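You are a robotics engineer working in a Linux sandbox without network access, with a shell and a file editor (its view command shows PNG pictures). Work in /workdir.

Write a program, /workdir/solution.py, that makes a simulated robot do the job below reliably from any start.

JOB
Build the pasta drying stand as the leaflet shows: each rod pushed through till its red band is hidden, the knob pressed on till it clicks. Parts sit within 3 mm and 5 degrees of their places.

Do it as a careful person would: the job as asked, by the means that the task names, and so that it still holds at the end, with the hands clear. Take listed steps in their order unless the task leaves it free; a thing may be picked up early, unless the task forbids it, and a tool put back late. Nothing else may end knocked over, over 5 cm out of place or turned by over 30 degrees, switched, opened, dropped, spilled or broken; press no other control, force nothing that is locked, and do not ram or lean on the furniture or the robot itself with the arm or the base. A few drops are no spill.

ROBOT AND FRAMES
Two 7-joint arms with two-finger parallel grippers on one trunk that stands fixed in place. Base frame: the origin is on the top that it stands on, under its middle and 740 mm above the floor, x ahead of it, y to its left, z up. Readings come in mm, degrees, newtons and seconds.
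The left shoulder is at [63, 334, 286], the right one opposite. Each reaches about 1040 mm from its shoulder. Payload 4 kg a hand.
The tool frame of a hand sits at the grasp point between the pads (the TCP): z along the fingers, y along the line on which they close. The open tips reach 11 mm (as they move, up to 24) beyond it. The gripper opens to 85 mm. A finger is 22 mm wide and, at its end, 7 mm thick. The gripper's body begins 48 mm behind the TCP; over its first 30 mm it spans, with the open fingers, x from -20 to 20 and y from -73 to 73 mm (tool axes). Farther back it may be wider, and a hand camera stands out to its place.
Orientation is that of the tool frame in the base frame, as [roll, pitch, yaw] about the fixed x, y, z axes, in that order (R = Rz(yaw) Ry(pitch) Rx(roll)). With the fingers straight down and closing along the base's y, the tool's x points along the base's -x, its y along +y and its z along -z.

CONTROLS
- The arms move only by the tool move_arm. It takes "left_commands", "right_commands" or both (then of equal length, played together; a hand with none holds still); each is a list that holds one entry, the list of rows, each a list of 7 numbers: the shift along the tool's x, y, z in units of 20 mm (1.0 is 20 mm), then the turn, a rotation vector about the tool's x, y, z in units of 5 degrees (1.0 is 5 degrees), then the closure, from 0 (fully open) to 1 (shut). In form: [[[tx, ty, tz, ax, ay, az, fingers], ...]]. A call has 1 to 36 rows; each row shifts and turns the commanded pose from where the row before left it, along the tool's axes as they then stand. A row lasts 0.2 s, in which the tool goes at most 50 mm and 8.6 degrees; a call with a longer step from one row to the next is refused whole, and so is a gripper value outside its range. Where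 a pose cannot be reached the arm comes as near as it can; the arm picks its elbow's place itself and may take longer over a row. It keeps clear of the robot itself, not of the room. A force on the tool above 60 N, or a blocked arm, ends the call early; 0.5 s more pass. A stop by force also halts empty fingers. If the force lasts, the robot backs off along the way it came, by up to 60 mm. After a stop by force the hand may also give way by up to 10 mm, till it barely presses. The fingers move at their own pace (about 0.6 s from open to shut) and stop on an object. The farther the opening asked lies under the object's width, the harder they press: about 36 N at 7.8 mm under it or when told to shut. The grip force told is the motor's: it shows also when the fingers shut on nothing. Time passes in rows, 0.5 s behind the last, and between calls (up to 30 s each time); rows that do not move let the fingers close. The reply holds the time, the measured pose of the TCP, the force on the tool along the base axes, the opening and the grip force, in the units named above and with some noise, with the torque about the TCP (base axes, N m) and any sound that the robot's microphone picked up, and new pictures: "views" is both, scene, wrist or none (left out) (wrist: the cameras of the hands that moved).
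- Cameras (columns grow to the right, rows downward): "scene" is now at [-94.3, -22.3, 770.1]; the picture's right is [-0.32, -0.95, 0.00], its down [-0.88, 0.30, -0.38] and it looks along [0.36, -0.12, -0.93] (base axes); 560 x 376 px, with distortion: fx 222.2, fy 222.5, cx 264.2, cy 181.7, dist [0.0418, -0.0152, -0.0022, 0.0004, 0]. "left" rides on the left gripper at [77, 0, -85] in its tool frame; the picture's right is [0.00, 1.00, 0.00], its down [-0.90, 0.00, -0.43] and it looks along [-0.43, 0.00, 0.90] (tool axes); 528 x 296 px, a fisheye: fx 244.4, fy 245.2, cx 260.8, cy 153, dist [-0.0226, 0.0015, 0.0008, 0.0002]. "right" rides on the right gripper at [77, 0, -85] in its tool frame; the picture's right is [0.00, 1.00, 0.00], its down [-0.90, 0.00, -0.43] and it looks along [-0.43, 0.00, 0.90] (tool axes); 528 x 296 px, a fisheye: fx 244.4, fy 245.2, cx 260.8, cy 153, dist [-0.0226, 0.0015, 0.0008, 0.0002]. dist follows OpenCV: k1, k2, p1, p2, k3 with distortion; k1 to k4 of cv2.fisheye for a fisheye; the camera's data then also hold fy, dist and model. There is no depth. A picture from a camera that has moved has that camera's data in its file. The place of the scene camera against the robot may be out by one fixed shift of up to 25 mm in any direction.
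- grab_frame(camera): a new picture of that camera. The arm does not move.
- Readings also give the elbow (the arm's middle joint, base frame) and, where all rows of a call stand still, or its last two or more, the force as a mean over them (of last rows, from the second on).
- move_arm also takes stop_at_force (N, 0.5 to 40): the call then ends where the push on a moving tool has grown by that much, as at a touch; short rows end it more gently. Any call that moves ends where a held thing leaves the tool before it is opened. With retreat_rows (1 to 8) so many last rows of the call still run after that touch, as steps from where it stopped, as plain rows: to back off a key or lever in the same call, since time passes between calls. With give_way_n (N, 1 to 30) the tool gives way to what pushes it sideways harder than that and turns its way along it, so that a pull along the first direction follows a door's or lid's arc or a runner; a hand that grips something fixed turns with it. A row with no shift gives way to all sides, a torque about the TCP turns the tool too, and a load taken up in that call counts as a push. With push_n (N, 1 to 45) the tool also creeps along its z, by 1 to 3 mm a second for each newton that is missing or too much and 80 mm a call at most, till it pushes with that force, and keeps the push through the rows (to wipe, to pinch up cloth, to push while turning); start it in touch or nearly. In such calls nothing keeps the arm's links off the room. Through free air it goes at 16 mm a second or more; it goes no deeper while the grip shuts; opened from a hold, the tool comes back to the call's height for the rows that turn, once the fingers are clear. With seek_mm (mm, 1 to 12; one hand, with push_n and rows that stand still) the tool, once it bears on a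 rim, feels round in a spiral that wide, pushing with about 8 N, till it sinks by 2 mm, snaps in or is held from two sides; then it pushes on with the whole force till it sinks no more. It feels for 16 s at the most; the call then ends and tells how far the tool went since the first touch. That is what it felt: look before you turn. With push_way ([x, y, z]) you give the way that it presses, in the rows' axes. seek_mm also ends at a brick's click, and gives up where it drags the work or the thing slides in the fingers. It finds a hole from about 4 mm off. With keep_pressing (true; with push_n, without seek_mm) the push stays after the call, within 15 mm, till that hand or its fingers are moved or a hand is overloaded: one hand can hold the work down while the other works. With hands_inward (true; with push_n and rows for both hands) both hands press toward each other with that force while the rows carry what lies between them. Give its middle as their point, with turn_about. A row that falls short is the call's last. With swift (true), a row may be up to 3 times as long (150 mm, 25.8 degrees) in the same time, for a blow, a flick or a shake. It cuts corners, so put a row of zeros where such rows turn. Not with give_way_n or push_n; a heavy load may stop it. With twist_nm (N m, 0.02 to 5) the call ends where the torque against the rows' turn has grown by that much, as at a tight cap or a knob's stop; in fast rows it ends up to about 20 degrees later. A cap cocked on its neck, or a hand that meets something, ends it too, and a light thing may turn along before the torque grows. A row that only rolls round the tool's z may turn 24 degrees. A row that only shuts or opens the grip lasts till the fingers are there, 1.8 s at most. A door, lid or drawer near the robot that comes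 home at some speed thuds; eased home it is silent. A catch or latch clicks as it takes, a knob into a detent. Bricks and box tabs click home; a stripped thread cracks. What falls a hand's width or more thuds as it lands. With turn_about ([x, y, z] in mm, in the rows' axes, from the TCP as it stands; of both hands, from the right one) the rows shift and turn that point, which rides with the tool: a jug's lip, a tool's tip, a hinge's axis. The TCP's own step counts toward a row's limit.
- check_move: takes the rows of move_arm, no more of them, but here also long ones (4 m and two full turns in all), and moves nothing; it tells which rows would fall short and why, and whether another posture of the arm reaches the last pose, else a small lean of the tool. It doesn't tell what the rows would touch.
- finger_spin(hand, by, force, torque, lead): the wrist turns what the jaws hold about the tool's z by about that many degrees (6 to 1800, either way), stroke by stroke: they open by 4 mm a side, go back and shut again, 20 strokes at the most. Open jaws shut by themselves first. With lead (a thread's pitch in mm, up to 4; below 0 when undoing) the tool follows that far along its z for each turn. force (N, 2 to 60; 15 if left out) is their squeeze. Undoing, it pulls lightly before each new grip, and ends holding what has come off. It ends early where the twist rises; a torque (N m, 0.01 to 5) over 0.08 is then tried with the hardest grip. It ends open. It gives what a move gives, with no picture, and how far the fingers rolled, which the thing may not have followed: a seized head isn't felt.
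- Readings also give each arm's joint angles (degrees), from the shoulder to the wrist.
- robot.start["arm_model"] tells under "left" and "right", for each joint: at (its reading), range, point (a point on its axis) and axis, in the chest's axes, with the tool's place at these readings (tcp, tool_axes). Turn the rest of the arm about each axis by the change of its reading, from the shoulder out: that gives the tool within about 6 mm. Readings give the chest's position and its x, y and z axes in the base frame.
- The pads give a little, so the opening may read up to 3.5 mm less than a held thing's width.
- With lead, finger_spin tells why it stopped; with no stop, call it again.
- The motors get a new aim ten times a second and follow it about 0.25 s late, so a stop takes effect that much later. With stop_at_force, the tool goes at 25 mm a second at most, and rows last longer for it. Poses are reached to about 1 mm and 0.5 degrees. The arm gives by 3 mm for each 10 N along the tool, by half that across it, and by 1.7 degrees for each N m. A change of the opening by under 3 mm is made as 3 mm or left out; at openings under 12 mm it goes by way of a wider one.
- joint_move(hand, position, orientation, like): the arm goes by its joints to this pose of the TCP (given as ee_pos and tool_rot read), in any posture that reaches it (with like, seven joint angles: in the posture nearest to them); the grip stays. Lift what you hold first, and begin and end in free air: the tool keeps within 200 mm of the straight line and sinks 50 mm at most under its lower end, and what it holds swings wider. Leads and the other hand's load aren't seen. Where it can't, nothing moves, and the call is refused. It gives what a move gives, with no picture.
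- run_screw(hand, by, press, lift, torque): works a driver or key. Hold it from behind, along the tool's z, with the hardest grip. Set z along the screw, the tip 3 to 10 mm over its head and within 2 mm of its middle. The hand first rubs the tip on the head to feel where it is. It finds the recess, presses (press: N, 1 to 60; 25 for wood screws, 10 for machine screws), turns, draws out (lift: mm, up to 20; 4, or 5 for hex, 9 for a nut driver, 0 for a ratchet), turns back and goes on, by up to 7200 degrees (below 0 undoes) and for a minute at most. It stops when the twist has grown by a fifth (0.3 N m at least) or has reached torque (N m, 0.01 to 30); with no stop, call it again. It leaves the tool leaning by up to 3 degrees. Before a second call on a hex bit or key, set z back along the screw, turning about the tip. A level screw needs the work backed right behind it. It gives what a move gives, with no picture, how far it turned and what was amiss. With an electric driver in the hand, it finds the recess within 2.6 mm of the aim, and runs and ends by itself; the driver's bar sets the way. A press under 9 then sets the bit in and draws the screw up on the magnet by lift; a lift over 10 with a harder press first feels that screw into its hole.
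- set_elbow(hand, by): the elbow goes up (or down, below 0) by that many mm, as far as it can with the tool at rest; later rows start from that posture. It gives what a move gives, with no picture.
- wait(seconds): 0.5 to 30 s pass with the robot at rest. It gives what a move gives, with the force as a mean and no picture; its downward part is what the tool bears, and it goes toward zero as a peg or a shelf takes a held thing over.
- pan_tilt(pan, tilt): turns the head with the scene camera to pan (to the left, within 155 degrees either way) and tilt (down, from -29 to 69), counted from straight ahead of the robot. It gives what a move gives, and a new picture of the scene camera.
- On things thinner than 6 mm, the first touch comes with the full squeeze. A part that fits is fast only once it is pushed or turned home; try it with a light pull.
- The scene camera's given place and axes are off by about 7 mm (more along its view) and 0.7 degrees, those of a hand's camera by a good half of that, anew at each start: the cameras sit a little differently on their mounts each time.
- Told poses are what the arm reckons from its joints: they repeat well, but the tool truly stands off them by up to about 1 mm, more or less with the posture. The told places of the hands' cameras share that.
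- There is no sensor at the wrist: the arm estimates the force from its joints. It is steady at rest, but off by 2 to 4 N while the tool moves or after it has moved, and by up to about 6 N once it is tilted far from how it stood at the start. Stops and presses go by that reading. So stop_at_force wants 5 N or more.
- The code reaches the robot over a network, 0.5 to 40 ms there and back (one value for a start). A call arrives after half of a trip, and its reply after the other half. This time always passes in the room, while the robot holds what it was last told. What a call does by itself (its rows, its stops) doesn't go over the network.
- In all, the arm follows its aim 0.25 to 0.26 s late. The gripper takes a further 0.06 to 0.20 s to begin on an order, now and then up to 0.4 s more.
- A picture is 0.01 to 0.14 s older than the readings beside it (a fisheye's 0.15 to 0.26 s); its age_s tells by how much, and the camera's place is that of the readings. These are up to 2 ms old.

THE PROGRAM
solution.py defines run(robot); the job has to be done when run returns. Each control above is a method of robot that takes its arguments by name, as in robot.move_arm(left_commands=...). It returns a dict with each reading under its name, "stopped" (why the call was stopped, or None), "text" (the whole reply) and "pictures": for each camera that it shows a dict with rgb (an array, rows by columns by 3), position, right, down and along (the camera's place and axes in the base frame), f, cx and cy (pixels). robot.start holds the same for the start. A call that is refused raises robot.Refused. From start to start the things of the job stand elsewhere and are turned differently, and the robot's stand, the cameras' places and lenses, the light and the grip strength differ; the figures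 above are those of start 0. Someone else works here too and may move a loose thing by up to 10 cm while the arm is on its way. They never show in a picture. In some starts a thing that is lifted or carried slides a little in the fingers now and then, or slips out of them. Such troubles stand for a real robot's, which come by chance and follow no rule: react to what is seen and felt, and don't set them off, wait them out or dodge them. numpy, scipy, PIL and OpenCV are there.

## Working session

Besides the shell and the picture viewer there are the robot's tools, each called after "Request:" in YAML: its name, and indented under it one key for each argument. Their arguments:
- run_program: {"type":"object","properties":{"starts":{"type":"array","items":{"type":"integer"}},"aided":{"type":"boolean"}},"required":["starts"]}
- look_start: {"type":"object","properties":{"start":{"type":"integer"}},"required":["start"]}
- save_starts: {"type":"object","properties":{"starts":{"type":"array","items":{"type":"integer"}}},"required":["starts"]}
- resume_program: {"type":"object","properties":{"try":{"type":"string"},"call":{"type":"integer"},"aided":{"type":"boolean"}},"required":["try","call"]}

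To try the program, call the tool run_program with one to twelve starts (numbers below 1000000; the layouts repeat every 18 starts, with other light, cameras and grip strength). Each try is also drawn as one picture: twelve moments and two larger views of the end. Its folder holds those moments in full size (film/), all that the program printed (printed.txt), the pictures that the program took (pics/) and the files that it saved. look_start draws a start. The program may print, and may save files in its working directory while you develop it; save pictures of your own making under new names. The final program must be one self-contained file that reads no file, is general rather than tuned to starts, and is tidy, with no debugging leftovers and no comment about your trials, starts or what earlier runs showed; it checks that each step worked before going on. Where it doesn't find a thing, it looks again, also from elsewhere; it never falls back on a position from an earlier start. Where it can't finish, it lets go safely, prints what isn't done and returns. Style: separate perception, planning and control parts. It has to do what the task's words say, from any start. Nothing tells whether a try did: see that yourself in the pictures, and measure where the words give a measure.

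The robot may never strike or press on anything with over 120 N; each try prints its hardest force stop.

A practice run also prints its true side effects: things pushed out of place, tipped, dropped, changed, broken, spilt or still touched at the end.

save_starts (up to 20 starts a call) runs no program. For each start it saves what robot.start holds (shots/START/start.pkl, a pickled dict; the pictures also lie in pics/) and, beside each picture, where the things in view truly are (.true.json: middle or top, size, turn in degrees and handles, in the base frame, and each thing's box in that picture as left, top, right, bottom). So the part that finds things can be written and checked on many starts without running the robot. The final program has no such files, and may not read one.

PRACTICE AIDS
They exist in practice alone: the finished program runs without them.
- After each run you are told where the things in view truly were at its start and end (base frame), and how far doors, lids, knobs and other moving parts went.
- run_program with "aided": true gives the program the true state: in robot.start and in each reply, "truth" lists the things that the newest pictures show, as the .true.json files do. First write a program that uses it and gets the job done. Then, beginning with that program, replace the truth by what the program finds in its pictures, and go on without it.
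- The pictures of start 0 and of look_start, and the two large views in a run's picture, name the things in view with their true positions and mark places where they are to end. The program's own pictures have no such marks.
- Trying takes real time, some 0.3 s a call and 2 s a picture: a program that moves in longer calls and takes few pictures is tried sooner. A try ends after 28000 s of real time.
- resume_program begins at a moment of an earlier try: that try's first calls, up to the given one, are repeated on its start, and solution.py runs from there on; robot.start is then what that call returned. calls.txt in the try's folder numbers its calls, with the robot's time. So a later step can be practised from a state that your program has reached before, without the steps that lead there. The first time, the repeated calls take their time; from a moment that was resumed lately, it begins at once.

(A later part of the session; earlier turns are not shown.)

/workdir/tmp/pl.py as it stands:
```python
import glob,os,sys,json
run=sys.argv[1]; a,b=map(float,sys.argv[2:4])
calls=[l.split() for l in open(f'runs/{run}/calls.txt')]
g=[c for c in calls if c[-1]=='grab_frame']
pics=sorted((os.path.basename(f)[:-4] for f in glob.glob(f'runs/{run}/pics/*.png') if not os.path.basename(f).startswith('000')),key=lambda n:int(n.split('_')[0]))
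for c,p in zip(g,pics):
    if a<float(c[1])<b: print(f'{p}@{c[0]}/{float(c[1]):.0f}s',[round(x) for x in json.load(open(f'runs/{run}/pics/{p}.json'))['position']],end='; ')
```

View /workdir/runs/059_start267/film.png

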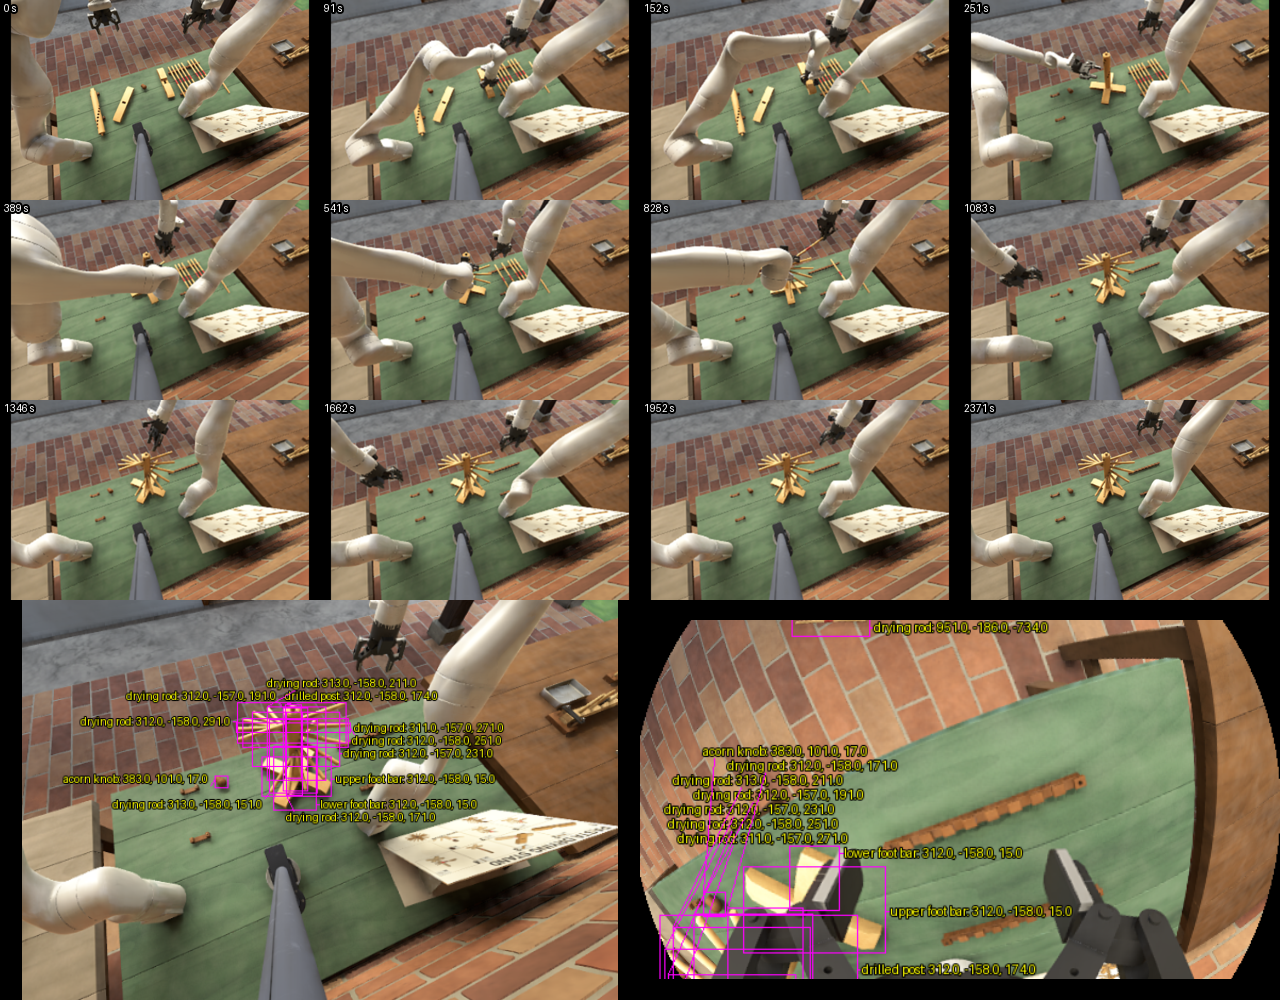

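```bash
cd /workdir && cat src/f_plan.py
```

```text
# =============================================================================
# Planning: what is known
# =============================================================================

HOVER = 90.0            # how far back from a grip the hand takes its last look
LIFT = 65.0             # how far a part is lifted before it is carried off
SWEEP = 140.0           # radius that the feet need when the stand is turned
CANOPY = 235.0          # radius within which the stand's rods hinder an upright hand
HOLD_OPENING = 58.0     # of the hand that comes to steady the post

HALF_TURN = pose(axes=rotation(180 * Z))
UPPER_ON_LOWER = pose(axes=rotation(90 * Z))
POST_ON_LOWER = pose(Bar.HEIGHT * Z)
KNOB_ON_POST = pose((Post.LENGTH + Knob.DEPTH) * Z)


class World:
    """What is known of the table and the parts."""

    def __init__(self, hands):
        self.hands = hands
        self.ground = Ground()
        self.loose = []         # parts that lie about or are being carried
        self.built = []         # parts of the stand, in the leaflet's order
        self.site = None        # where the stand is built
        self.tried = []         # tool poses of the grips tried in the present step

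    def all_of(self, kind):
        return [part for part in self.loose + self.built if isinstance(part, kind)]

    def the(self, kind):
        if not self.all_of(kind):
            raise Trouble(f"the {kind.name} cannot be found")
        return self.all_of(kind)[0]

    def loose_ones(self, kind):
        parts = [part for part in self.loose if isinstance(part, kind)]
        if not parts:
            raise Trouble(f"a {kind.name} is missing")
        return parts

    def add(self, part):
        """Notes that a part now belongs to the stand."""
        self.loose.remove(part)
        self.built.append(part)

    def move_stand(self, member, place):
        motion = place @ inverse(member.pose)
        for part in self.built:
            part.pose = motion @ part.pose

    def settle_stand(self):
        """Notes that the stand, with no hand on it, is upright and has its parts in place."""
        post = self.the(Post)
        lower = frame(post.pose[:3, 3] * [1, 1, 0], Z, post.pose[:3, 0])
        upright = lower @ POST_ON_LOWER
        places = [lower, lower @ UPPER_ON_LOWER, upright, *(upright @ hole for hole in Post.holes),
                  upright @ KNOB_ON_POST]
        for part, place in zip(self.built, places):
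            part.pose = place
        post.filled = min(len(self.built) - 3, len(Post.holes))

    def capsules(self, without=()):
        """Capsules that cover the parts which no hand carries."""
        return np.vstack([np.zeros((0, 7))] + [part.capsules_at(part.pose) for part in self.loose + self.built
                                               if not part.carrier and part not in without])

    def space(self, hand, opening=None, without=(), alone=False):
        """The space of a hand; alone leaves out the other arm, which can be moved away."""
        other = next(other for other in self.hands if other is not hand)
        spheres = other.column() if alone and not other.busy else other.spheres()
        capsules = [self.capsules(without), np.hstack([spheres[:, :3], spheres])]
        if other.part:
            capsules.append(other.part.capsules_at(other.pose @ other.part.pose))
        load = hand.part.capsules_at(hand.part.pose) if hand.part and hand.part not in without else ()
        return Space(hand.chain, np.vstack(capsules), self.ground,
                     hand.opening if opening is None else opening, load)

    def room_map(self, without=()):
        """How far each cell of the table is from anything."""
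        return np.minimum(self.ground.to_border, Raster.distance(Raster.under(self.capsules(without))))


# =============================================================================
# Planning: grips
# =============================================================================

def backed(tool, distance):
    return tool @ pose(-distance * Z)


def picking(tool):
    """The tool's poses before, at and after a grip."""
    raised = shifted(tool, 30 * Z)
    return backed(tool, HOVER), tool, raised, backed(raised, LIFT - 30)


def placing(tool):
    """The tool's poses before, at and after setting a part down."""
    return shifted(tool, LIFT * Z), tool, backed(tool, 60)


class Grip:
    """A way to take hold of a part that lies on the table."""

    def __init__(self, part, point, along, lean, roll, depths, openings, cost):
        """The fingers close across along, the camera's side; they lean toward it and roll round it.

        depths are the least and the best length of finger beyond the point.
        """
        tool = frame(point, -Z, along)
        tool = turned(tool, roll * tool[:3, 0], point) @ pose(axes=rotation(-lean * Y))
        corners = [(x, side * (opening / 2 + rim), finger_reach(opening))
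                   for x in (-8, 8) for side in (-1, 1) for rim in (0, 6)
                   for opening in (part.width, max(openings))]
        tool = backed(tool, finger_reach(part.width) - depths[1])
        rise = max(0.0, (apply(tool, corners)[:, 2].min() - 1.3) / tool[2, 2])
        self.possible = depths[1] - rise >= depths[0]
        self.hold = inverse(backed(tool, rise)) @ part.pose     # the part in the tool frame
        self.part, self.openings, self.cost = part, openings, cost + 0.5 * rise
        self.opening = self.posture = None

    @property
    def tool(self):
        return self.tool_for(self.part.pose)

    def tool_for(self, place):
        return place @ inverse(self.hold)


def bar_grips(bar, offsets):
    """offsets maps the distance from the bar's middle, on the camera's side, to a cost."""
    for (offset, cost), way, lean in itertools.product(offsets.items(), (1, -1), (0, 12, -12, 24, -24)):
        along = way * bar.pose[:3, 0]
        yield Grip(bar, bar.centre + offset * along, along, lean, 0, (6, 11), (74, 66, 60),
                   cost + 0.6 * abs(lean))


def post_grips(post, ways=(1,)):
    """The camera is on the side of the holes for way 1, and of the tenon for way -1."""
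    for height, way, lean, roll in itertools.product((135, 115, 155), ways, (0, 12, -12, 24),
                                                     (0, 12, -12, 24, -24)):
        yield Grip(post, apply(post.pose, height * Z), way * post.pose[:3, 2], lean, roll, (10, 19),
                   (62, 54, 48), 0.15 * abs(height - 135) + 0.3 * abs(lean) + 0.4 * abs(roll))


def rod_grips(rod, offsets, leans):
    """offsets maps the distance from the rod's middle, on the camera's side, to a cost."""
    for (offset, cost), way, lean in itertools.product(offsets.items(), (1, -1), leans):
        along = way * rod.pose[:3, 2]
        yield Grip(rod, rod.centre + offset * along, along, lean, 0, (3.5 - 0.1 * abs(lean), 8.5),
                   (36, 29, 22, 18), cost + 0.8 * abs(lean))


def rod_end_grips(rod):
    """Grips on either end of a rod in the stand, leaning out of the fan."""
    for way, side, lean in itertools.product((1, -1), (1, -1), (30, 45, 15, 60, 0)):
        outward = way * rod.pose[:3, 2]
        yield Grip(rod, rod.centre + 135 * outward, side * outward, side * lean, 0, (3.5, 8.5), (29, 22),
                   0.2 * abs(lean - 35))


def knob_grips(knob, turns, lowest=-90):
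    """turns are the angles between the camera's side and the knob's top.

    With the knob upright, the hand is to come from at least lowest degrees above the level.
    """
    top = knob.pose[:3, 2]
    tilt = np.degrees(np.arcsin(np.clip(top[2], -1, 1)))
    for turn, lean, roll in itertools.product(turns, (20, 10, 0, 28, -12, -22, 38, 50), (0, 12, -12, 22, -22)):
        way = 1 if abs(turn) < 90 else -1
        if lean + tilt > lowest:
            yield Grip(knob, knob.centre, heading(azimuth_of(top) + turn), way * lean, roll, (8, 14),
                       (60, 52, 44), 0.3 * abs(lean + tilt - 15) + 0.6 * abs(roll) + 0.05 * abs(turn))


def assembly_grips(part):
    """The grips with which a part can be put into the stand."""
    if isinstance(part, Bar):
        return bar_grips(part, {-44: 0, -62: 5, 44: 30 if isinstance(part, UpperBar) else 2})
    if isinstance(part, Rod):
        return rod_grips(part, {128: 0, 115: 6}, (0, 10, -10))
    return post_grips(part) if isinstance(part, Post) else knob_grips(part, (0, 180), -5)


def carrying_grips(part):
    """The grips with which a part can be moved about the table."""
    if isinstance(part, Bar):
        return bar_grips(part, {-44: 0, 44: 2, -70: 6, 70: 8})
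    if isinstance(part, Rod):
        return rod_grips(part, {-45: 0, 45: 3, 85: 6, -85: 6, 125: 9, -125: 12}, (0, 10, -10, 20, -20))
    if isinstance(part, Post):
        return post_grips(part, (1, -1))
    return knob_grips(part, (0, 180, 40, -40, 140, -140))


def hands_for(world, part):
    """The hands that may put a part into the stand; while a rod goes in, the left one holds the post."""
    return world.hands[1:] if isinstance(part, Rod) else world.hands


def fingers_fit(world, hand, grip, tool, without, least=1.5):
    """The widest of a grip's openings that leaves good room beside the fingers, else the narrowest.

    Returns None if even that one leaves less than the least room on the way to the tool pose.
    """
    tools = [backed(tool, back) for back in (0, 12, 30, 55)]
    for opening in grip.openings:
        room = world.space(hand, opening, without, alone=True).hand_gap(tools, table=False).min()
        if room > 7:
            break
    return opening if room > least else None


def reach_for(world, hand, grip):
    """Whether this hand can take the grip; if so, its opening and posture are noted."""
    tool = grip.tool
    grip.opening = fingers_fit(world, hand, grip, tool, [grip.part])
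    space = world.space(hand, OPEN, [grip.part], alone=True)
    path = picking(tool)
    if grip.opening is None or space.hand_gap([path[0], path[-1]]).min() < 10:
        return False
    grip.posture = space.posture_for(path, hand.joints)
    return grip.posture is not None


def reach_down(world, hand, grip, place):
    """Whether the hand can set its part down at this place."""
    tool = grip.tool_for(place)
    if next(hand.chain.postures(tool), None) is None:
        return False
    touched = [grip.part] + [part for part in world.built if isinstance(part, Post)]
    space = world.space(hand, without=[grip.part], alone=True)
    if fingers_fit(world, hand, grip, tool, touched) is None:
        return False
    posture = space.posture_for(placing(tool), grip.posture)
    return posture is not None and hand.chain.room(posture) > 7


def detour(world, hand, tool):
    """The cost of reaching past the standing post."""
    ends = np.array([[hand.chain.shoulder], [tool[:3, 3]]]) * [1, 1, 0]
    return 0.1 * max(0.0, 220 - segment_distances(world.site, *ends)[0]) if len(world.built) > 2 else 0.0


def plan_carry(world, hands, grips, places=(None,)):
    """The cheapest hand, grip and place for a part, or None; the best places come first."""
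    options = []
    for hand, grip in itertools.product(hands, list(grips)):
        first = next(hand.chain.postures(grip.tool), None) if grip.possible else None
        if first is not None:
            strain = (0.04 * abs(first[6]) + 0.3 * max(0, 25 - hand.chain.room(first))
                      + 0.4 * max(0, 55 - abs(first[3])) + (len(hands) > 1) * detour(world, hand, grip.tool))
            tried = sum(far < 25 and turn < 18 for far, turn in
                        (separation(grip.tool, tool) for tool in world.tried))
            options.append((grip.cost + strain + 8 * tried, hand, grip))
    for _, hand, grip in sorted(options, key=lambda option: option[0])[:70]:
        if reach_for(world, hand, grip):
            for place in places:
                if place is None or reach_down(world, hand, grip, place):
                    return hand, grip, place
    return None


# =============================================================================
# Planning: places
# =============================================================================

def choose_site(world):
    """The middle of the stand: within reach of both arms, with as little to clear away as can be."""
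    left, right = (np.linalg.norm(Raster.places - hand.chain.shoulder[:2], axis=-1)
                   for hand in world.hands)
    ahead = Raster.places[..., 0]
    cost = 0.08 * np.abs(left - 1.45 * right) + 0.06 * np.abs(ahead - 310)
    cost += 2.0 * np.maximum(SWEEP + 12 - world.ground.to_border, 0)
    cost += 30.0 * np.maximum(SWEEP - world.ground.to_border, 0)
    cost += 3.0 * (np.maximum(left - 600, 0) + np.maximum(350 - left, 0) + np.maximum(right - 480, 0)
                   + np.maximum(260 - right, 0) + np.maximum(240 - ahead, 0))
    for part in world.loose:
        gap = Raster.distance(Raster.under(part.capsules_at(part.pose)))
        if isinstance(part, (Rod, Knob)):
            cost += 30 * (gap < keep_off(part) + 3)
        elif isinstance(part, UpperBar):
            cost += 0.4 * np.maximum(100 - gap, 0)
    return np.r_[Raster.places[np.unravel_index(cost.argmin(), cost.shape)], 0.0]


def keep_off(part):
    """How far from the stand's middle a waiting part has to lie."""
    return CANOPY - Knob.RADIUS if isinstance(part, Knob) else SWEEP + 4


def gap_to_site(world, part):
    capsules = part.capsules_at(part.pose)
    return (segment_distances(world.site, capsules[:, :3], capsules[:, 3:6]) - capsules[:, 6]).min()


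def footprint_room(room, part, places):
    """How much room a part would have at each of these poses."""
    spheres = spheres_along(part.capsules, 0.4)
    places = np.asarray(places)
    centres = spheres[:, :3] @ places[:, :3, :3].transpose(0, 2, 1) + places[:, None, :3, 3]
    return (Raster.at(room, centres) - spheres[:, 3]).min(1)


def lower_bar_places(world, bar):
    """Poses of the lower bar at the site that suit the post's hand and leave room for the upper bar."""
    best = azimuth_of(world.site - world.hands[0].chain.shoulder) + 32
    places = np.array([frame(world.site, Z, heading(best + turn + half))
                       for turn in (0, -10, 10, -20, 20, -30) for half in (0, 180)])
    upper = world.the(UpperBar)
    fits = ((footprint_room(world.room_map([bar]), bar, places) > 6)
            & (footprint_room(world.room_map([bar, upper]), bar, places @ UPPER_ON_LOWER) > 3))
    return list(places[fits])


def assembly_places(world, part):
    """The poses in the stand that a part may take."""
    if isinstance(part, LowerBar):
        return lower_bar_places(world, part)
    if isinstance(part, Knob):
        seat = world.the(Post).pose @ KNOB_ON_POST
        return [seat @ pose(axes=rotation(turn * Z)) for turn in range(0, 360, 15)]
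    seat = world.the(LowerBar).pose @ (UPPER_ON_LOWER if isinstance(part, UpperBar) else POST_ON_LOWER)
    return [seat, seat @ HALF_TURN]


def neighbours(world, part):
    """The loose parts that lie next to this one, the nearest first."""
    own = spheres_along(part.capsules_at(part.pose), 0)
    gaps = {other: sphere_gap(own, spheres_along(other.capsules_at(other.pose), 0))
            for other in world.loose if other is not part}
    return sorted((other for other in gaps if gaps[other] < 30), key=gaps.get)


def covered(world, part):
    """Whether another loose part lies across this one."""
    own = spheres_along(part.capsules_at(part.pose), 0)
    others = spheres_along(world.capsules(without=[part, *world.built]), 0)
    offsets = others[:, None, :3] - own[:, :3]
    return bool(((np.linalg.norm(offsets[..., :2], axis=-1) < others[:, 3:]) & (offsets[..., 2] > 5)).any())


def plan_assembly(world, parts):
    """Hand, grip and place for putting one of these like parts into the stand, or None."""
    grips = [grip for part in parts for grip in assembly_grips(part)]
    if isinstance(parts[0], Rod):
        for grip in grips:      # the rods next to the stand go first, before its fan grows over them
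            grip.cost += 0.06 * min(gap_to_site(world, grip.part), 600) + 80 * covered(world, grip.part)
        return plan_carry(world, hands_for(world, parts[0]), grips)
    return plan_carry(world, world.hands, grips, assembly_places(world, parts[0]))


def lying_flat(part):
    """The part's pose when it lies on the bare table at the origin, turned as it is now."""
    if isinstance(part, Bar):
        return frame((0, 0, 0), Z, part.pose[:3, 0])
    axis = part.pose[:3, 2]
    level = heading(azimuth_of(axis))
    turn = unit(np.cross(axis, level)) * np.degrees(np.arccos(np.clip(axis @ level, -1, 1)))
    flat = pose(axes=rotation(turn) @ part.pose[:3, :3])
    return shifted(flat, part.width / 2 * Z - apply(flat, part.middle))


def spare_places(world, part):
    """Free places on the table, off the stand's site, where a part can wait; the best first."""
    from_site = np.linalg.norm(Raster.places - world.site[:2], axis=-1) - keep_off(part) + 6
    room = np.minimum(world.room_map([part]), from_site)
    cells = Raster.places[::4, ::4][room[::4, ::4] > part.width / 2 + 10]
    turns = np.arange(-180, 180, 45 if isinstance(part, Knob) else 10)
    places = np.tile([pose(axes=rotation(turn * Z)) @ lying_flat(part) for turn in turns], (len(cells), 1, 1))
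    places[:, :2, 3] += np.repeat(cells, len(turns), axis=0)
    clear = footprint_room(room, part, places)
    middles = np.repeat(cells, len(turns), axis=0)
    reach = np.min([np.abs(np.linalg.norm(middles - hand.chain.shoulder[:2], axis=1) - 370)
                    for hand in hands_for(world, part)], axis=0)
    cost = (0.03 * np.linalg.norm(middles - part.centre[:2], axis=1) + 0.03 * np.abs(np.tile(turns, len(cells)))
            + np.maximum(28 - clear, 0) + 0.15 * np.maximum(reach - 130, 0)
            + 0.3 * np.maximum(170 - middles[:, 0], 0)
            + 0.4 * np.maximum(70 - Raster.at(world.ground.inset, middles), 0))
    chosen = []
    for place in places[clear > 9][np.argsort(cost[clear > 9])[:4000]]:
        if all(far > 45 or turn > 35 for far, turn in (separation(place, other) for other in chosen)):
            chosen.append(place)
            yield place


def stand_to_come(world):
    """The post and its fan of rods, as they will stand at the end."""
    last = azimuth_of(Post.holes[-1][:3, 2])
    post = Post(frame(world.site, Z, heading(entry_azimuth(world) - last)) @ POST_ON_LOWER)
    return [post, *(Rod(post.pose @ hole) for hole in Post.holes)]


def handy(world, part, place):
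    """Whether the part can be taken from this place when its turn comes."""
    later, part = copy.copy(world), copy.copy(part)
    later.loose = [other for other in world.loose if other.pose is not part.pose] + [part]
    part.pose = place
    if isinstance(part, (Rod, Knob)):
        later.built = world.built[:2] + stand_to_come(world)
    grips = [grip for grip in assembly_grips(part) if grip.cost < 14]
    places = assembly_places(world, part) if isinstance(part, Post) and len(world.built) == 2 else (None,)
    return plan_carry(later, hands_for(world, part), grips, places) is not None


def plan_aside(world, part):
    """Hand, grip and place for moving a part to where it is handy, or None."""
    places = (place for place in itertools.islice(spare_places(world, part), 80) if handy(world, part, place))
    for _ in range(5):
        plan = plan_carry(world, world.hands, carrying_grips(part), list(itertools.islice(places, 4)))
        if plan:
            return plan
    return None


# =============================================================================
# Planning: viewpoints
# =============================================================================

# Survey views as eye, target and azimuth of the picture's top, for the left and the right hand.
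SURVEY = ([((270, 130, 450), (220, 130, 0), -172), ((300, 290, 380), (260, 300, 0), -90),
           ((400, 230, 360), (270, 210, 0), 0)],
          [((270, -570, 450), (230, -570, 0), -178), ((330, -280, 380), (260, -230, 0), -90),
           ((400, -430, 360), (260, -430, 0), 0)])


def viewpoints(target, azimuths, elevations, distances):
    """Tool poses whose camera looks at the target, the likeliest first."""
    for distance, elevation, azimuth, roll in itertools.product(distances, elevations, azimuths,
                                                                (0, 180, 90, -90)):
        way = np.cos(np.radians(elevation)) * heading(azimuth) + np.sin(np.radians(elevation)) * Z
        yield camera_pose(target + distance * way, target, rotation(roll * way) @ -heading(azimuth))


def viewpoints_like(eye, target, azimuth):
    """The tool pose for a survey view, and others that can stand in for it."""
    for rise, shift, turn in itertools.product((0, 80, 160), (0 * X, 90 * X, 90 * Y, -90 * Y), (0, 90, -90)):
        yield camera_pose(eye + rise * Z + shift, target, heading(azimuth + turn))


def views_of_fan(world, hand, elevation):
    """Tool poses for a picture of all rods of the stand."""
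    middle = apply(world.the(Post).pose, Post.holes[4][:3, 3])
    azimuths = azimuth_of(hand.chain.shoulder - middle) + np.array([0, 40, -40, 90, -90, 180])
    return viewpoints(middle, azimuths, (elevation,), (340, 380))


def rank_viewpoints(world, hand, tools, keenness):
    """The best few of these tool poses that are free; keenness weighs their order against the arm's way."""
    space = world.space(hand, alone=True)
    tools = np.array(list(tools)).reshape(-1, 4, 4)
    options = []
    for rank, tool in enumerate(tools[space.hand_gap(tools) > 22]):
        if len(options) > 3 and keenness * rank > min(cost for cost, _ in options):
            break
        q = next(hand.chain.postures(tool), None)
        if q is not None and space.limb_gap(q)[0] > 22:
            options.append((joint_distance(q, hand.joints) + 4 * max(0, 20 - hand.chain.room(q))
                            + keenness * rank, tool))
    return [tool for _, tool in sorted(options, key=lambda option: option[0])[:4]]


def parking_poses(hand):
    """Tool poses in which a hand is out of the other one's way."""
    for azimuth, reach, height in itertools.product((22, 42, 60), (440, 520), (240, 380)):
        way = heading(azimuth * np.sign(hand.chain.shoulder[1]))
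        yield frame(hand.chain.shoulder * [1, 1, 0] + reach * way + height * Z, -Z, way)


# =============================================================================
# Planning: threading the rods
# =============================================================================

def entry_azimuth(world):
    """The side of the stand from which the right hand pushes the rods in."""
    return azimuth_of(world.hands[1].chain.shoulder - world.site) + 75


def entry_side(seat, azimuth):
    """Of the two ways along a hole, the one nearer to this azimuth."""
    return seat[:3, 2] * np.sign(seat[:3, 2] @ heading(azimuth))


def post_holds(post, hole, exit_azimuth):
    """Tool poses that steady the post above a hole, with the camera on that hole; the best first."""
    options = []
    for aside, tilt, rise, back in itertools.product((45, 36, -45, -36, 27), (40, 46),
                                                     (45, 36, 27, 18), (6, 12)):
        if hole[2, 3] + rise < Post.LENGTH + 1:
            way = np.cos(np.radians(tilt)) * heading(exit_azimuth + aside) + np.sin(np.radians(tilt)) * Z
            tool = backed(frame(apply(post.pose, hole[:3, 3] + rise * Z), -way, -Z), back)
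            options.append((45 - abs(aside) + 12 * (aside < 0) + tilt - 0.4 * rise + 0.7 * back, tool))
    return [tool for _, tool in sorted(options, key=lambda option: option[0])]


def turn_needed(world, hole):
    """By how much the stand has to be turned for this hole to face the right hand."""
    return wrap(entry_azimuth(world) - azimuth_of((world.the(Post).pose @ hole)[:3, 2]), 180)


def choose_hold(world, hand, hole, turn):
    """Tool poses for taking the post and turning the stand, such that the rod's way stays free."""
    post = world.the(Post)
    seat, outward = apply(post.pose, hole[:3, 3]), heading(entry_azimuth(world) - turn)
    way = np.r_[seat + 330 * outward, seat - 160 * outward, Rod.RADIUS]
    stand = np.vstack([way, *(part.capsules_at(part.pose) for part in world.built if part is not post)])
    free = world.space(hand, HOLD_OPENING, without=world.built, alone=True)
    for tool in post_holds(post, hole, azimuth_of(-outward)):
        gaps = [Space(hand.chain, stand, world.ground, opening).hand_gap([tool, backed(tool, 25)]).min()
                for opening in (post.width, HOLD_OPENING)]
        path = [backed(tool, 55), tool, *(turned(tool, share * turn * Z, seat) for share in (0.5, 1))]
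        if (min(gaps) > 3.5 and free.hand_gap(path).min() > 25
                and free.posture_for(path, hand.joints) is not None):
            return path
    raise Trouble("the left hand finds no hold on the post")


def threaded(centre, outward, hold):
    """The tool pose, above a rod that is held like this, which has it at the centre, pointing outward."""
    in_hand = frame(hold[:3, 3], hold[:3, 2] * np.sign(hold[0, 2]), -Z)
    return frame(centre, outward, Z) @ inverse(in_hand)
```

```bash
cd /workdir && awk '$2>860 && $2<1080' runs/059_start267/calls.txt | cut -c1-150 | awk '{printf "%s | ", $0} END{print ""}'; python3 tmp/pl.py 059_start267 860 1060; cat runs/059_start267/printed.txt | head -8
```

```text
522 861.5 s move_arm | 523 861.5 s grab_frame | 524 865.1 s move_arm | 525 865.2 s grab_frame | 526 866.7 s move_arm | 527 868.4 s move_arm | 528 870.1 s move_arm | 529 871.0 s move_arm | 530 872.5 s move_arm | 531 872.6 s grab_frame | 532 877.6 s move_arm | 533 877.6 s grab_frame | 534 877.9 s grab_frame | 535 879.8 s move_arm | 536 879.8 s grab_frame | 537 881.5 s move_arm | 538 881.5 s grab_frame | 539 882.4 s move_arm | 540 884.9 s move_arm | 541 888.6 s move_arm | 542 888.6 s grab_frame | 543 888.7 s grab_frame | 544 893.7 s move_arm | 545 893.7 s grab_frame | 546 895.0 s move_arm | 547 895.1 s grab_frame | 548 896.6 s move_arm | 549 898.3 s move_arm | 550 898.3 s grab_frame | 551 899.9 s move_arm | 552 901.4 s move_arm | 553 903.4 s move_arm | 554 903.4 s grab_frame | 555 904.5 s move_arm | 556 906.0 s move_arm | 557 907.1 s move_arm | 558 908.4 s move_arm | 559 909.6 s move_arm | 560 910.8 s move_arm | 561 911.5 s move_arm | 562 912.7 s move_arm | 563 919.0 s move_arm | 564 919.0 s grab_frame | 565 923.0 s move_arm | 566 923.0 s grab_frame | 567 924.6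 s move_arm | 568 926.4 s move_arm | 569 928.1 s move_arm | 570 929.0 s move_arm | 571 930.5 s move_arm | 572 930.5 s grab_frame | 573 934.9 s move_arm | 574 936.0 s move_arm | 575 937.5 s move_arm | 576 939.0 s move_arm | 577 943.9 s move_arm | 578 943.9 s grab_frame | 579 947.3 s move_arm | 580 947.3 s grab_frame | 581 951.2 s move_arm | 582 951.2 s grab_frame | 583 955.6 s move_arm | 584 955.6 s grab_frame | 585 959.2 s move_arm | 586 959.2 s grab_frame | 587 964.0 s move_arm | 588 964.0 s grab_frame | 589 970.4 s move_arm | 590 978.8 s move_arm | 591 978.8 s grab_frame | 592 989.5 s move_arm | 593 990.8 s move_arm | 594 990.8 s grab_frame | 595 997.7 s move_arm | 596 997.7 s grab_frame | 597 1001.3 s move_arm | 598 1001.3 s grab_frame | 599 1011.3 s move_arm | 600 1011.4 s grab_frame | 601 1018.0 s move_arm | 602 1018.0 s grab_frame | 603 1026.1 s joint_move | 604 1030.7 s joint_move | 605 1033.4 s joint_move | 606 1034.3 s move_arm | 607 1034.3 s grab_frame | 608 1040.8 s move_arm | 609 1040.8 s grab_frame | 610 1047.7 s move_arm | 611 1047.7 s grab_frame | 612 1051.4 s move_arm | 613 1051.4 s grab_frame | 614 1061.2 s move_arm | 615 1061.2 s grab_frame | 616 1064.6 s move_arm | 617 1064.6 s grab_frame | 618 1068.5 s move_arm | 619 1068.5 s grab_frame | 620 1074.8 s move_arm | 621 1074.8 s grab_frame | 622 1078.4 s move_arm | 623 1078.4 s grab_frame | 
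567_left@523/862s [207, -108, 327]; 569_right@525/865s [476, -576, 200]; 576_right@531/873s [475, -576, 176]; 578_right@533/878s [459, -547, 430]; 579_left@534/878s [207, -108, 327]; 581_left@536/880s [207, -108, 327]; 583_left@538/882s [207, -108, 327]; 587_right@542/889s [415, -429, 386]; 588_left@543/889s [207, -108, 327]; 590_left@545/894s [207, -108, 327]; 592_left@547/895s [207, -108, 327]; 595_left@550/898s [207, -108, 327]; 599_left@554/903s [148, -148, 368]; 610_left@564/919s [204, -108, 332]; 612_right@566/923s [407, -717, 193]; 618_right@572/930s [405, -717, 169]; 624_left@578/944s [270, 128, 448]; 626_left@580/947s [299, 289, 378]; 628_left@582/951s [400, 228, 360]; 630_right@584/956s [269, -569, 442]; 632_right@586/959s [328, -278, 452]; 634_right@588/964s [397, -430, 353]; 638_right@591/979s [198, -90, 323]; 641_right@594/991s [458, -208, 322]; 643_right@596/998s [198, -361, 322]; 645_right@598/1001s [457, -478, 322]; 647_left@600/1011s [200, 178, 330]; 649_left@602/1018s [459, 59, 331]; 655_right@607/1034s [197, -630, 323]; 657_right@609/1041s [457, -748, 323]; 659_left@611/1048s [289, 449, 329]; 661_left@613/1051s [459, 328, 331]; At step 1: the lower foot bar did not come along.
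At step 6: the rod did not come along.
At step 10: the rod did not come along.
At step 12: the right arm was stopped on its way (stopped in row 16 (right hand): the held thing left the tool; the commanded pose is now the measured one).
At step 12: a rod is missing.
At step 12: a rod is missing.
At step 12: a rod is missing.
At step 12: a rod is missing.
```

```bash
cd /workdir && cat src/g_hand.py
```

```text
# =============================================================================
# Control: one arm
# =============================================================================

class Hand:
    """One arm with its gripper and camera."""

    def __init__(self, rig, side):
        self.rig, self.side = rig, side
        self.chain = Chain(rig.reading, side)
        self.aim = self.pose                # the pose that the arm was last told
        self.closure = 0.0
        self.camera = Camera(side)
        self.part = None                    # the part that it carries
        self.origin = None                  # the tool pose at which it took that part
        self.steadying = False              # whether it holds the stand

    def read(self, name):
        return np.array(self.rig.reading[f"{self.side}_{name}"], float)

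    @property
    def pose(self):
        axes = Rotation.from_euler("xyz", self.read("tool_rot"), degrees=True).as_matrix()
        return pose(self.read("ee_pos"), axes)

    @property
    def joints(self):
        return self.read("joint angles")

    @property
    def opening(self):
        return float(self.read("gripper_width"))

    @property
    def force(self):
        return self.read("ft_force")

    @property
    def busy(self):
        return bool(self.part or self.steadying)

    def holds(self, part):
        return -5.0 < self.opening - part.width < 2.5

    def picture(self):
        picture = self.rig.robot.grab_frame(camera=self.side)["pictures"][self.side]
        screens = [spheres_along(MAST)]
        screens += [hand.spheres(-95 if hand is self else -np.inf) for hand in self.rig.hands]
        tools = {hand.side: hand.pose for hand in self.rig.hands}
        return View(picture, self.camera, tools, np.vstack(screens))

    def column(self):
        """Spheres that cover the arm's fixed base."""
        return spheres_along([[*self.chain.shoulder[:2], 30, *self.chain.shoulder, 54]], 0.6)

    def spheres(self, behind=-np.inf):
        """Spheres that cover the whole arm, with the hand as far back along the tool as given."""
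        return np.vstack([arm_spheres(self.chain, self.joints, self.opening, behind), self.column()])

    def play(self, poses, rest=0, **options):
        """Goes through the poses, one a row.  Returns why it stopped early, or None."""
        poses = [*poses, *[poses[-1] if len(poses) else self.aim] * rest]
        start = self.aim
        for first in range(0, len(poses), 36):
            batch = [self.aim, *poses[first:first + 36]]
            steps = [inverse(a) @ b for a, b in itertools.pairwise(batch)]
            rows = [[*(step[:3, 3] / 20).tolist(), *(rotation_vector(step[:3, :3]) / 5).tolist(),
                     self.closure] for step in steps]
            reply = self.rig.call("move_arm", **{f"{self.side}_commands": [rows]}, **options)
            self.aim = batch[-1]
            far, turn = separation(self.aim, self.pose)
            if reply["stopped"] or far > 14 or turn > 6:
                debug("  stop", self.side, reply["stopped"], far, turn, self.force, self.opening, reply["time"])
                self.aim = self.pose
                return reply["stopped"] or "it fell short"
        if separation(start, self.aim)[0] > 30 and np.linalg.norm(self.force) < 5:
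            self.aim = between(self.aim, self.pose, 0.25)
        return None

    def slide(self, *targets, speed=150.0, rest=0, **options):
        """Straight moves of the tool; speed is in mm a second."""
        poses, here = [], self.aim
        for target in targets:
            far, turn = separation(here, target)
            count = 1 + int(max(far / (0.2 * speed), turn / min(8.0, 0.08 * speed)))
            poses += [between(here, target, (i + 1) / count) for i in range(count)]
            here = target
        return self.play(poses, rest, **options)

    def feel_to(self, target, force, speed=25.0, rest=0):
        """Slides to the target unless something is in the way.  Returns whether it got there.

        The force is only estimated, so a touch counts when it is felt twice.
        """
        for _ in range(2):
            stopped = self.slide(target, speed=speed, rest=rest, stop_at_force=force)
            if not stopped or "blocked" in stopped:
                return not stopped
        return separation(self.pose, target)[0] < 1.5

    def settle_at(self, target, way):
        """Slides to the target, and makes up for what the arm falls short along this direction."""
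        aim = target
        for _ in range(4):
            self.slide(aim, speed=25, rest=2)
            error = (self.pose[:3, 3] - target[:3, 3]) @ way
            debug("  settle", error)
            if abs(error) < 0.45:
                return
            aim = shifted(aim, -0.8 * np.clip(error, -2, 2) * way)

    def set_opening(self, opening, rest=3):
        """Without rows of rest, the fingers move along with the next move."""
        self.closure = float(np.clip(1 - opening / OPEN, 0, 1))
        self.play([], rest)

    def squeeze(self, part):
        self.set_opening(part.width - 11 if part.width > 20 else 0, 4)

    def squeeze_gently(self, part):
        """Meets the part in small steps, so that it gets no jolt."""
        for spare in (6, 3, 0, -3, -6, -12):
            self.set_opening(part.width + spare, 1)

    def swing(self, target, q):
        """Goes by the joints to the target and the posture q, in shorter stages where refused."""
        stride = 80.0
        for _ in range(30):
            share = min(1.0, stride / (np.abs(q - self.joints).max() + 1e-6))
            stage = self.joints + share * (q - self.joints)
            tool = target if share == 1 else self.chain.forward(stage)[0]
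            try:
                stopped = self.rig.call("joint_move", hand=self.side, like=stage.tolist(),
                                        position=tool[:3, 3].tolist(),
                                        orientation=roll_pitch_yaw(tool[:3, :3]))["stopped"]
            except Trouble:
                debug("  refused", self.side, stage.round(), stride)
                stride = min(stride, np.abs(q - self.joints).max()) / 2.5
                if stride < 4:
                    break
                continue
            debug("  swing", self.side, stage.round(), stopped)
            self.aim = self.pose if stopped else tool
            if stopped or share == 1:
                return stopped
        return "it found no way"

    def travel(self, space, route, targets, rest=0):
        """Follows a route of postures to the first target, ready to slide through the others.

        A leg is made as rows of tool moves where these bring the arm to about the planned
        posture, and else by the joints.
        """
        poses, here, stopped = [], self.joints, None
        ends = [*self.chain.forward(route)[0][1:-1], targets[0]]
        for station, end in zip(route[1:], ends):
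            leg = self.rows_along(here, station, poses[-1] if poses else self.aim, end)
            arrival = space.track(here, leg, agility=0.2)
            if arrival is not None and joint_distance(arrival, station) < 55:
                poses, here = poses + leg, arrival
            else:
                stopped = stopped or self.play(poses) or self.swing(end, station)
                poses, here = [], self.joints
        stopped = stopped or self.play(poses, rest)
        if not stopped and (self.chain.room(self.joints) < 4 or not space.can_follow(self.joints, targets[1:])):
            stopped = self.swing(targets[0], route[-1]) or self.play([], rest)
        if stopped:
            raise Trouble(f"the {self.side} arm was stopped on its way ({stopped})")

    def rows_along(self, q0, q1, begin, end):
        """Tool poses, a row apart, along a straight line of the joints; eased at both ends."""
        share = np.linspace(0, 1, 41)
        tools = self.chain.forward(q0 + share[:, None] * (q1 - q0))[0]
        costs = [max(far / 44, turn / 7.6) for far, turn in map(separation, tools, tools[1:])]
        progress = np.r_[0, np.cumsum(costs)]
        count = int(np.ceil(progress[-1])) + 1
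        sizes = np.ones(count)
        sizes[[0, -1]] = 0.5
        marks = np.interp(np.cumsum(sizes) / sizes.sum() * progress[-1], progress, share)
        marks[-1] = 1.0
        first, last = inverse(tools[0]) @ begin, inverse(tools[-1]) @ end
        tools = self.chain.forward(q0 + marks[:, None] * (q1 - q0))[0]
        return [tool @ between(first, last, mark) for tool, mark in zip(tools, marks)]


class Rig:
    """The robot: its two hands, its latest readings and what it has heard."""

    def __init__(self, robot):
        self.robot, self.reading = robot, robot.start
        self.clicks = 0
        self.hands = self.left, self.right = Hand(self, "left"), Hand(self, "right")

    def call(self, control, **arguments):
        try:
            self.reading = getattr(self.robot, control)(**arguments)
        except self.robot.Refused as refusal:
            raise Trouble(f"the robot refused a move ({refusal})") from refusal
        self.clicks += any(line.startswith("heard") and ("snap" in line or "click" in line)
                           for line in self.reading["text"].splitlines())
        debug_reply(self.reading)
        return self.reading

    def other(self, hand):
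        return self.right if hand is self.left else self.left
```

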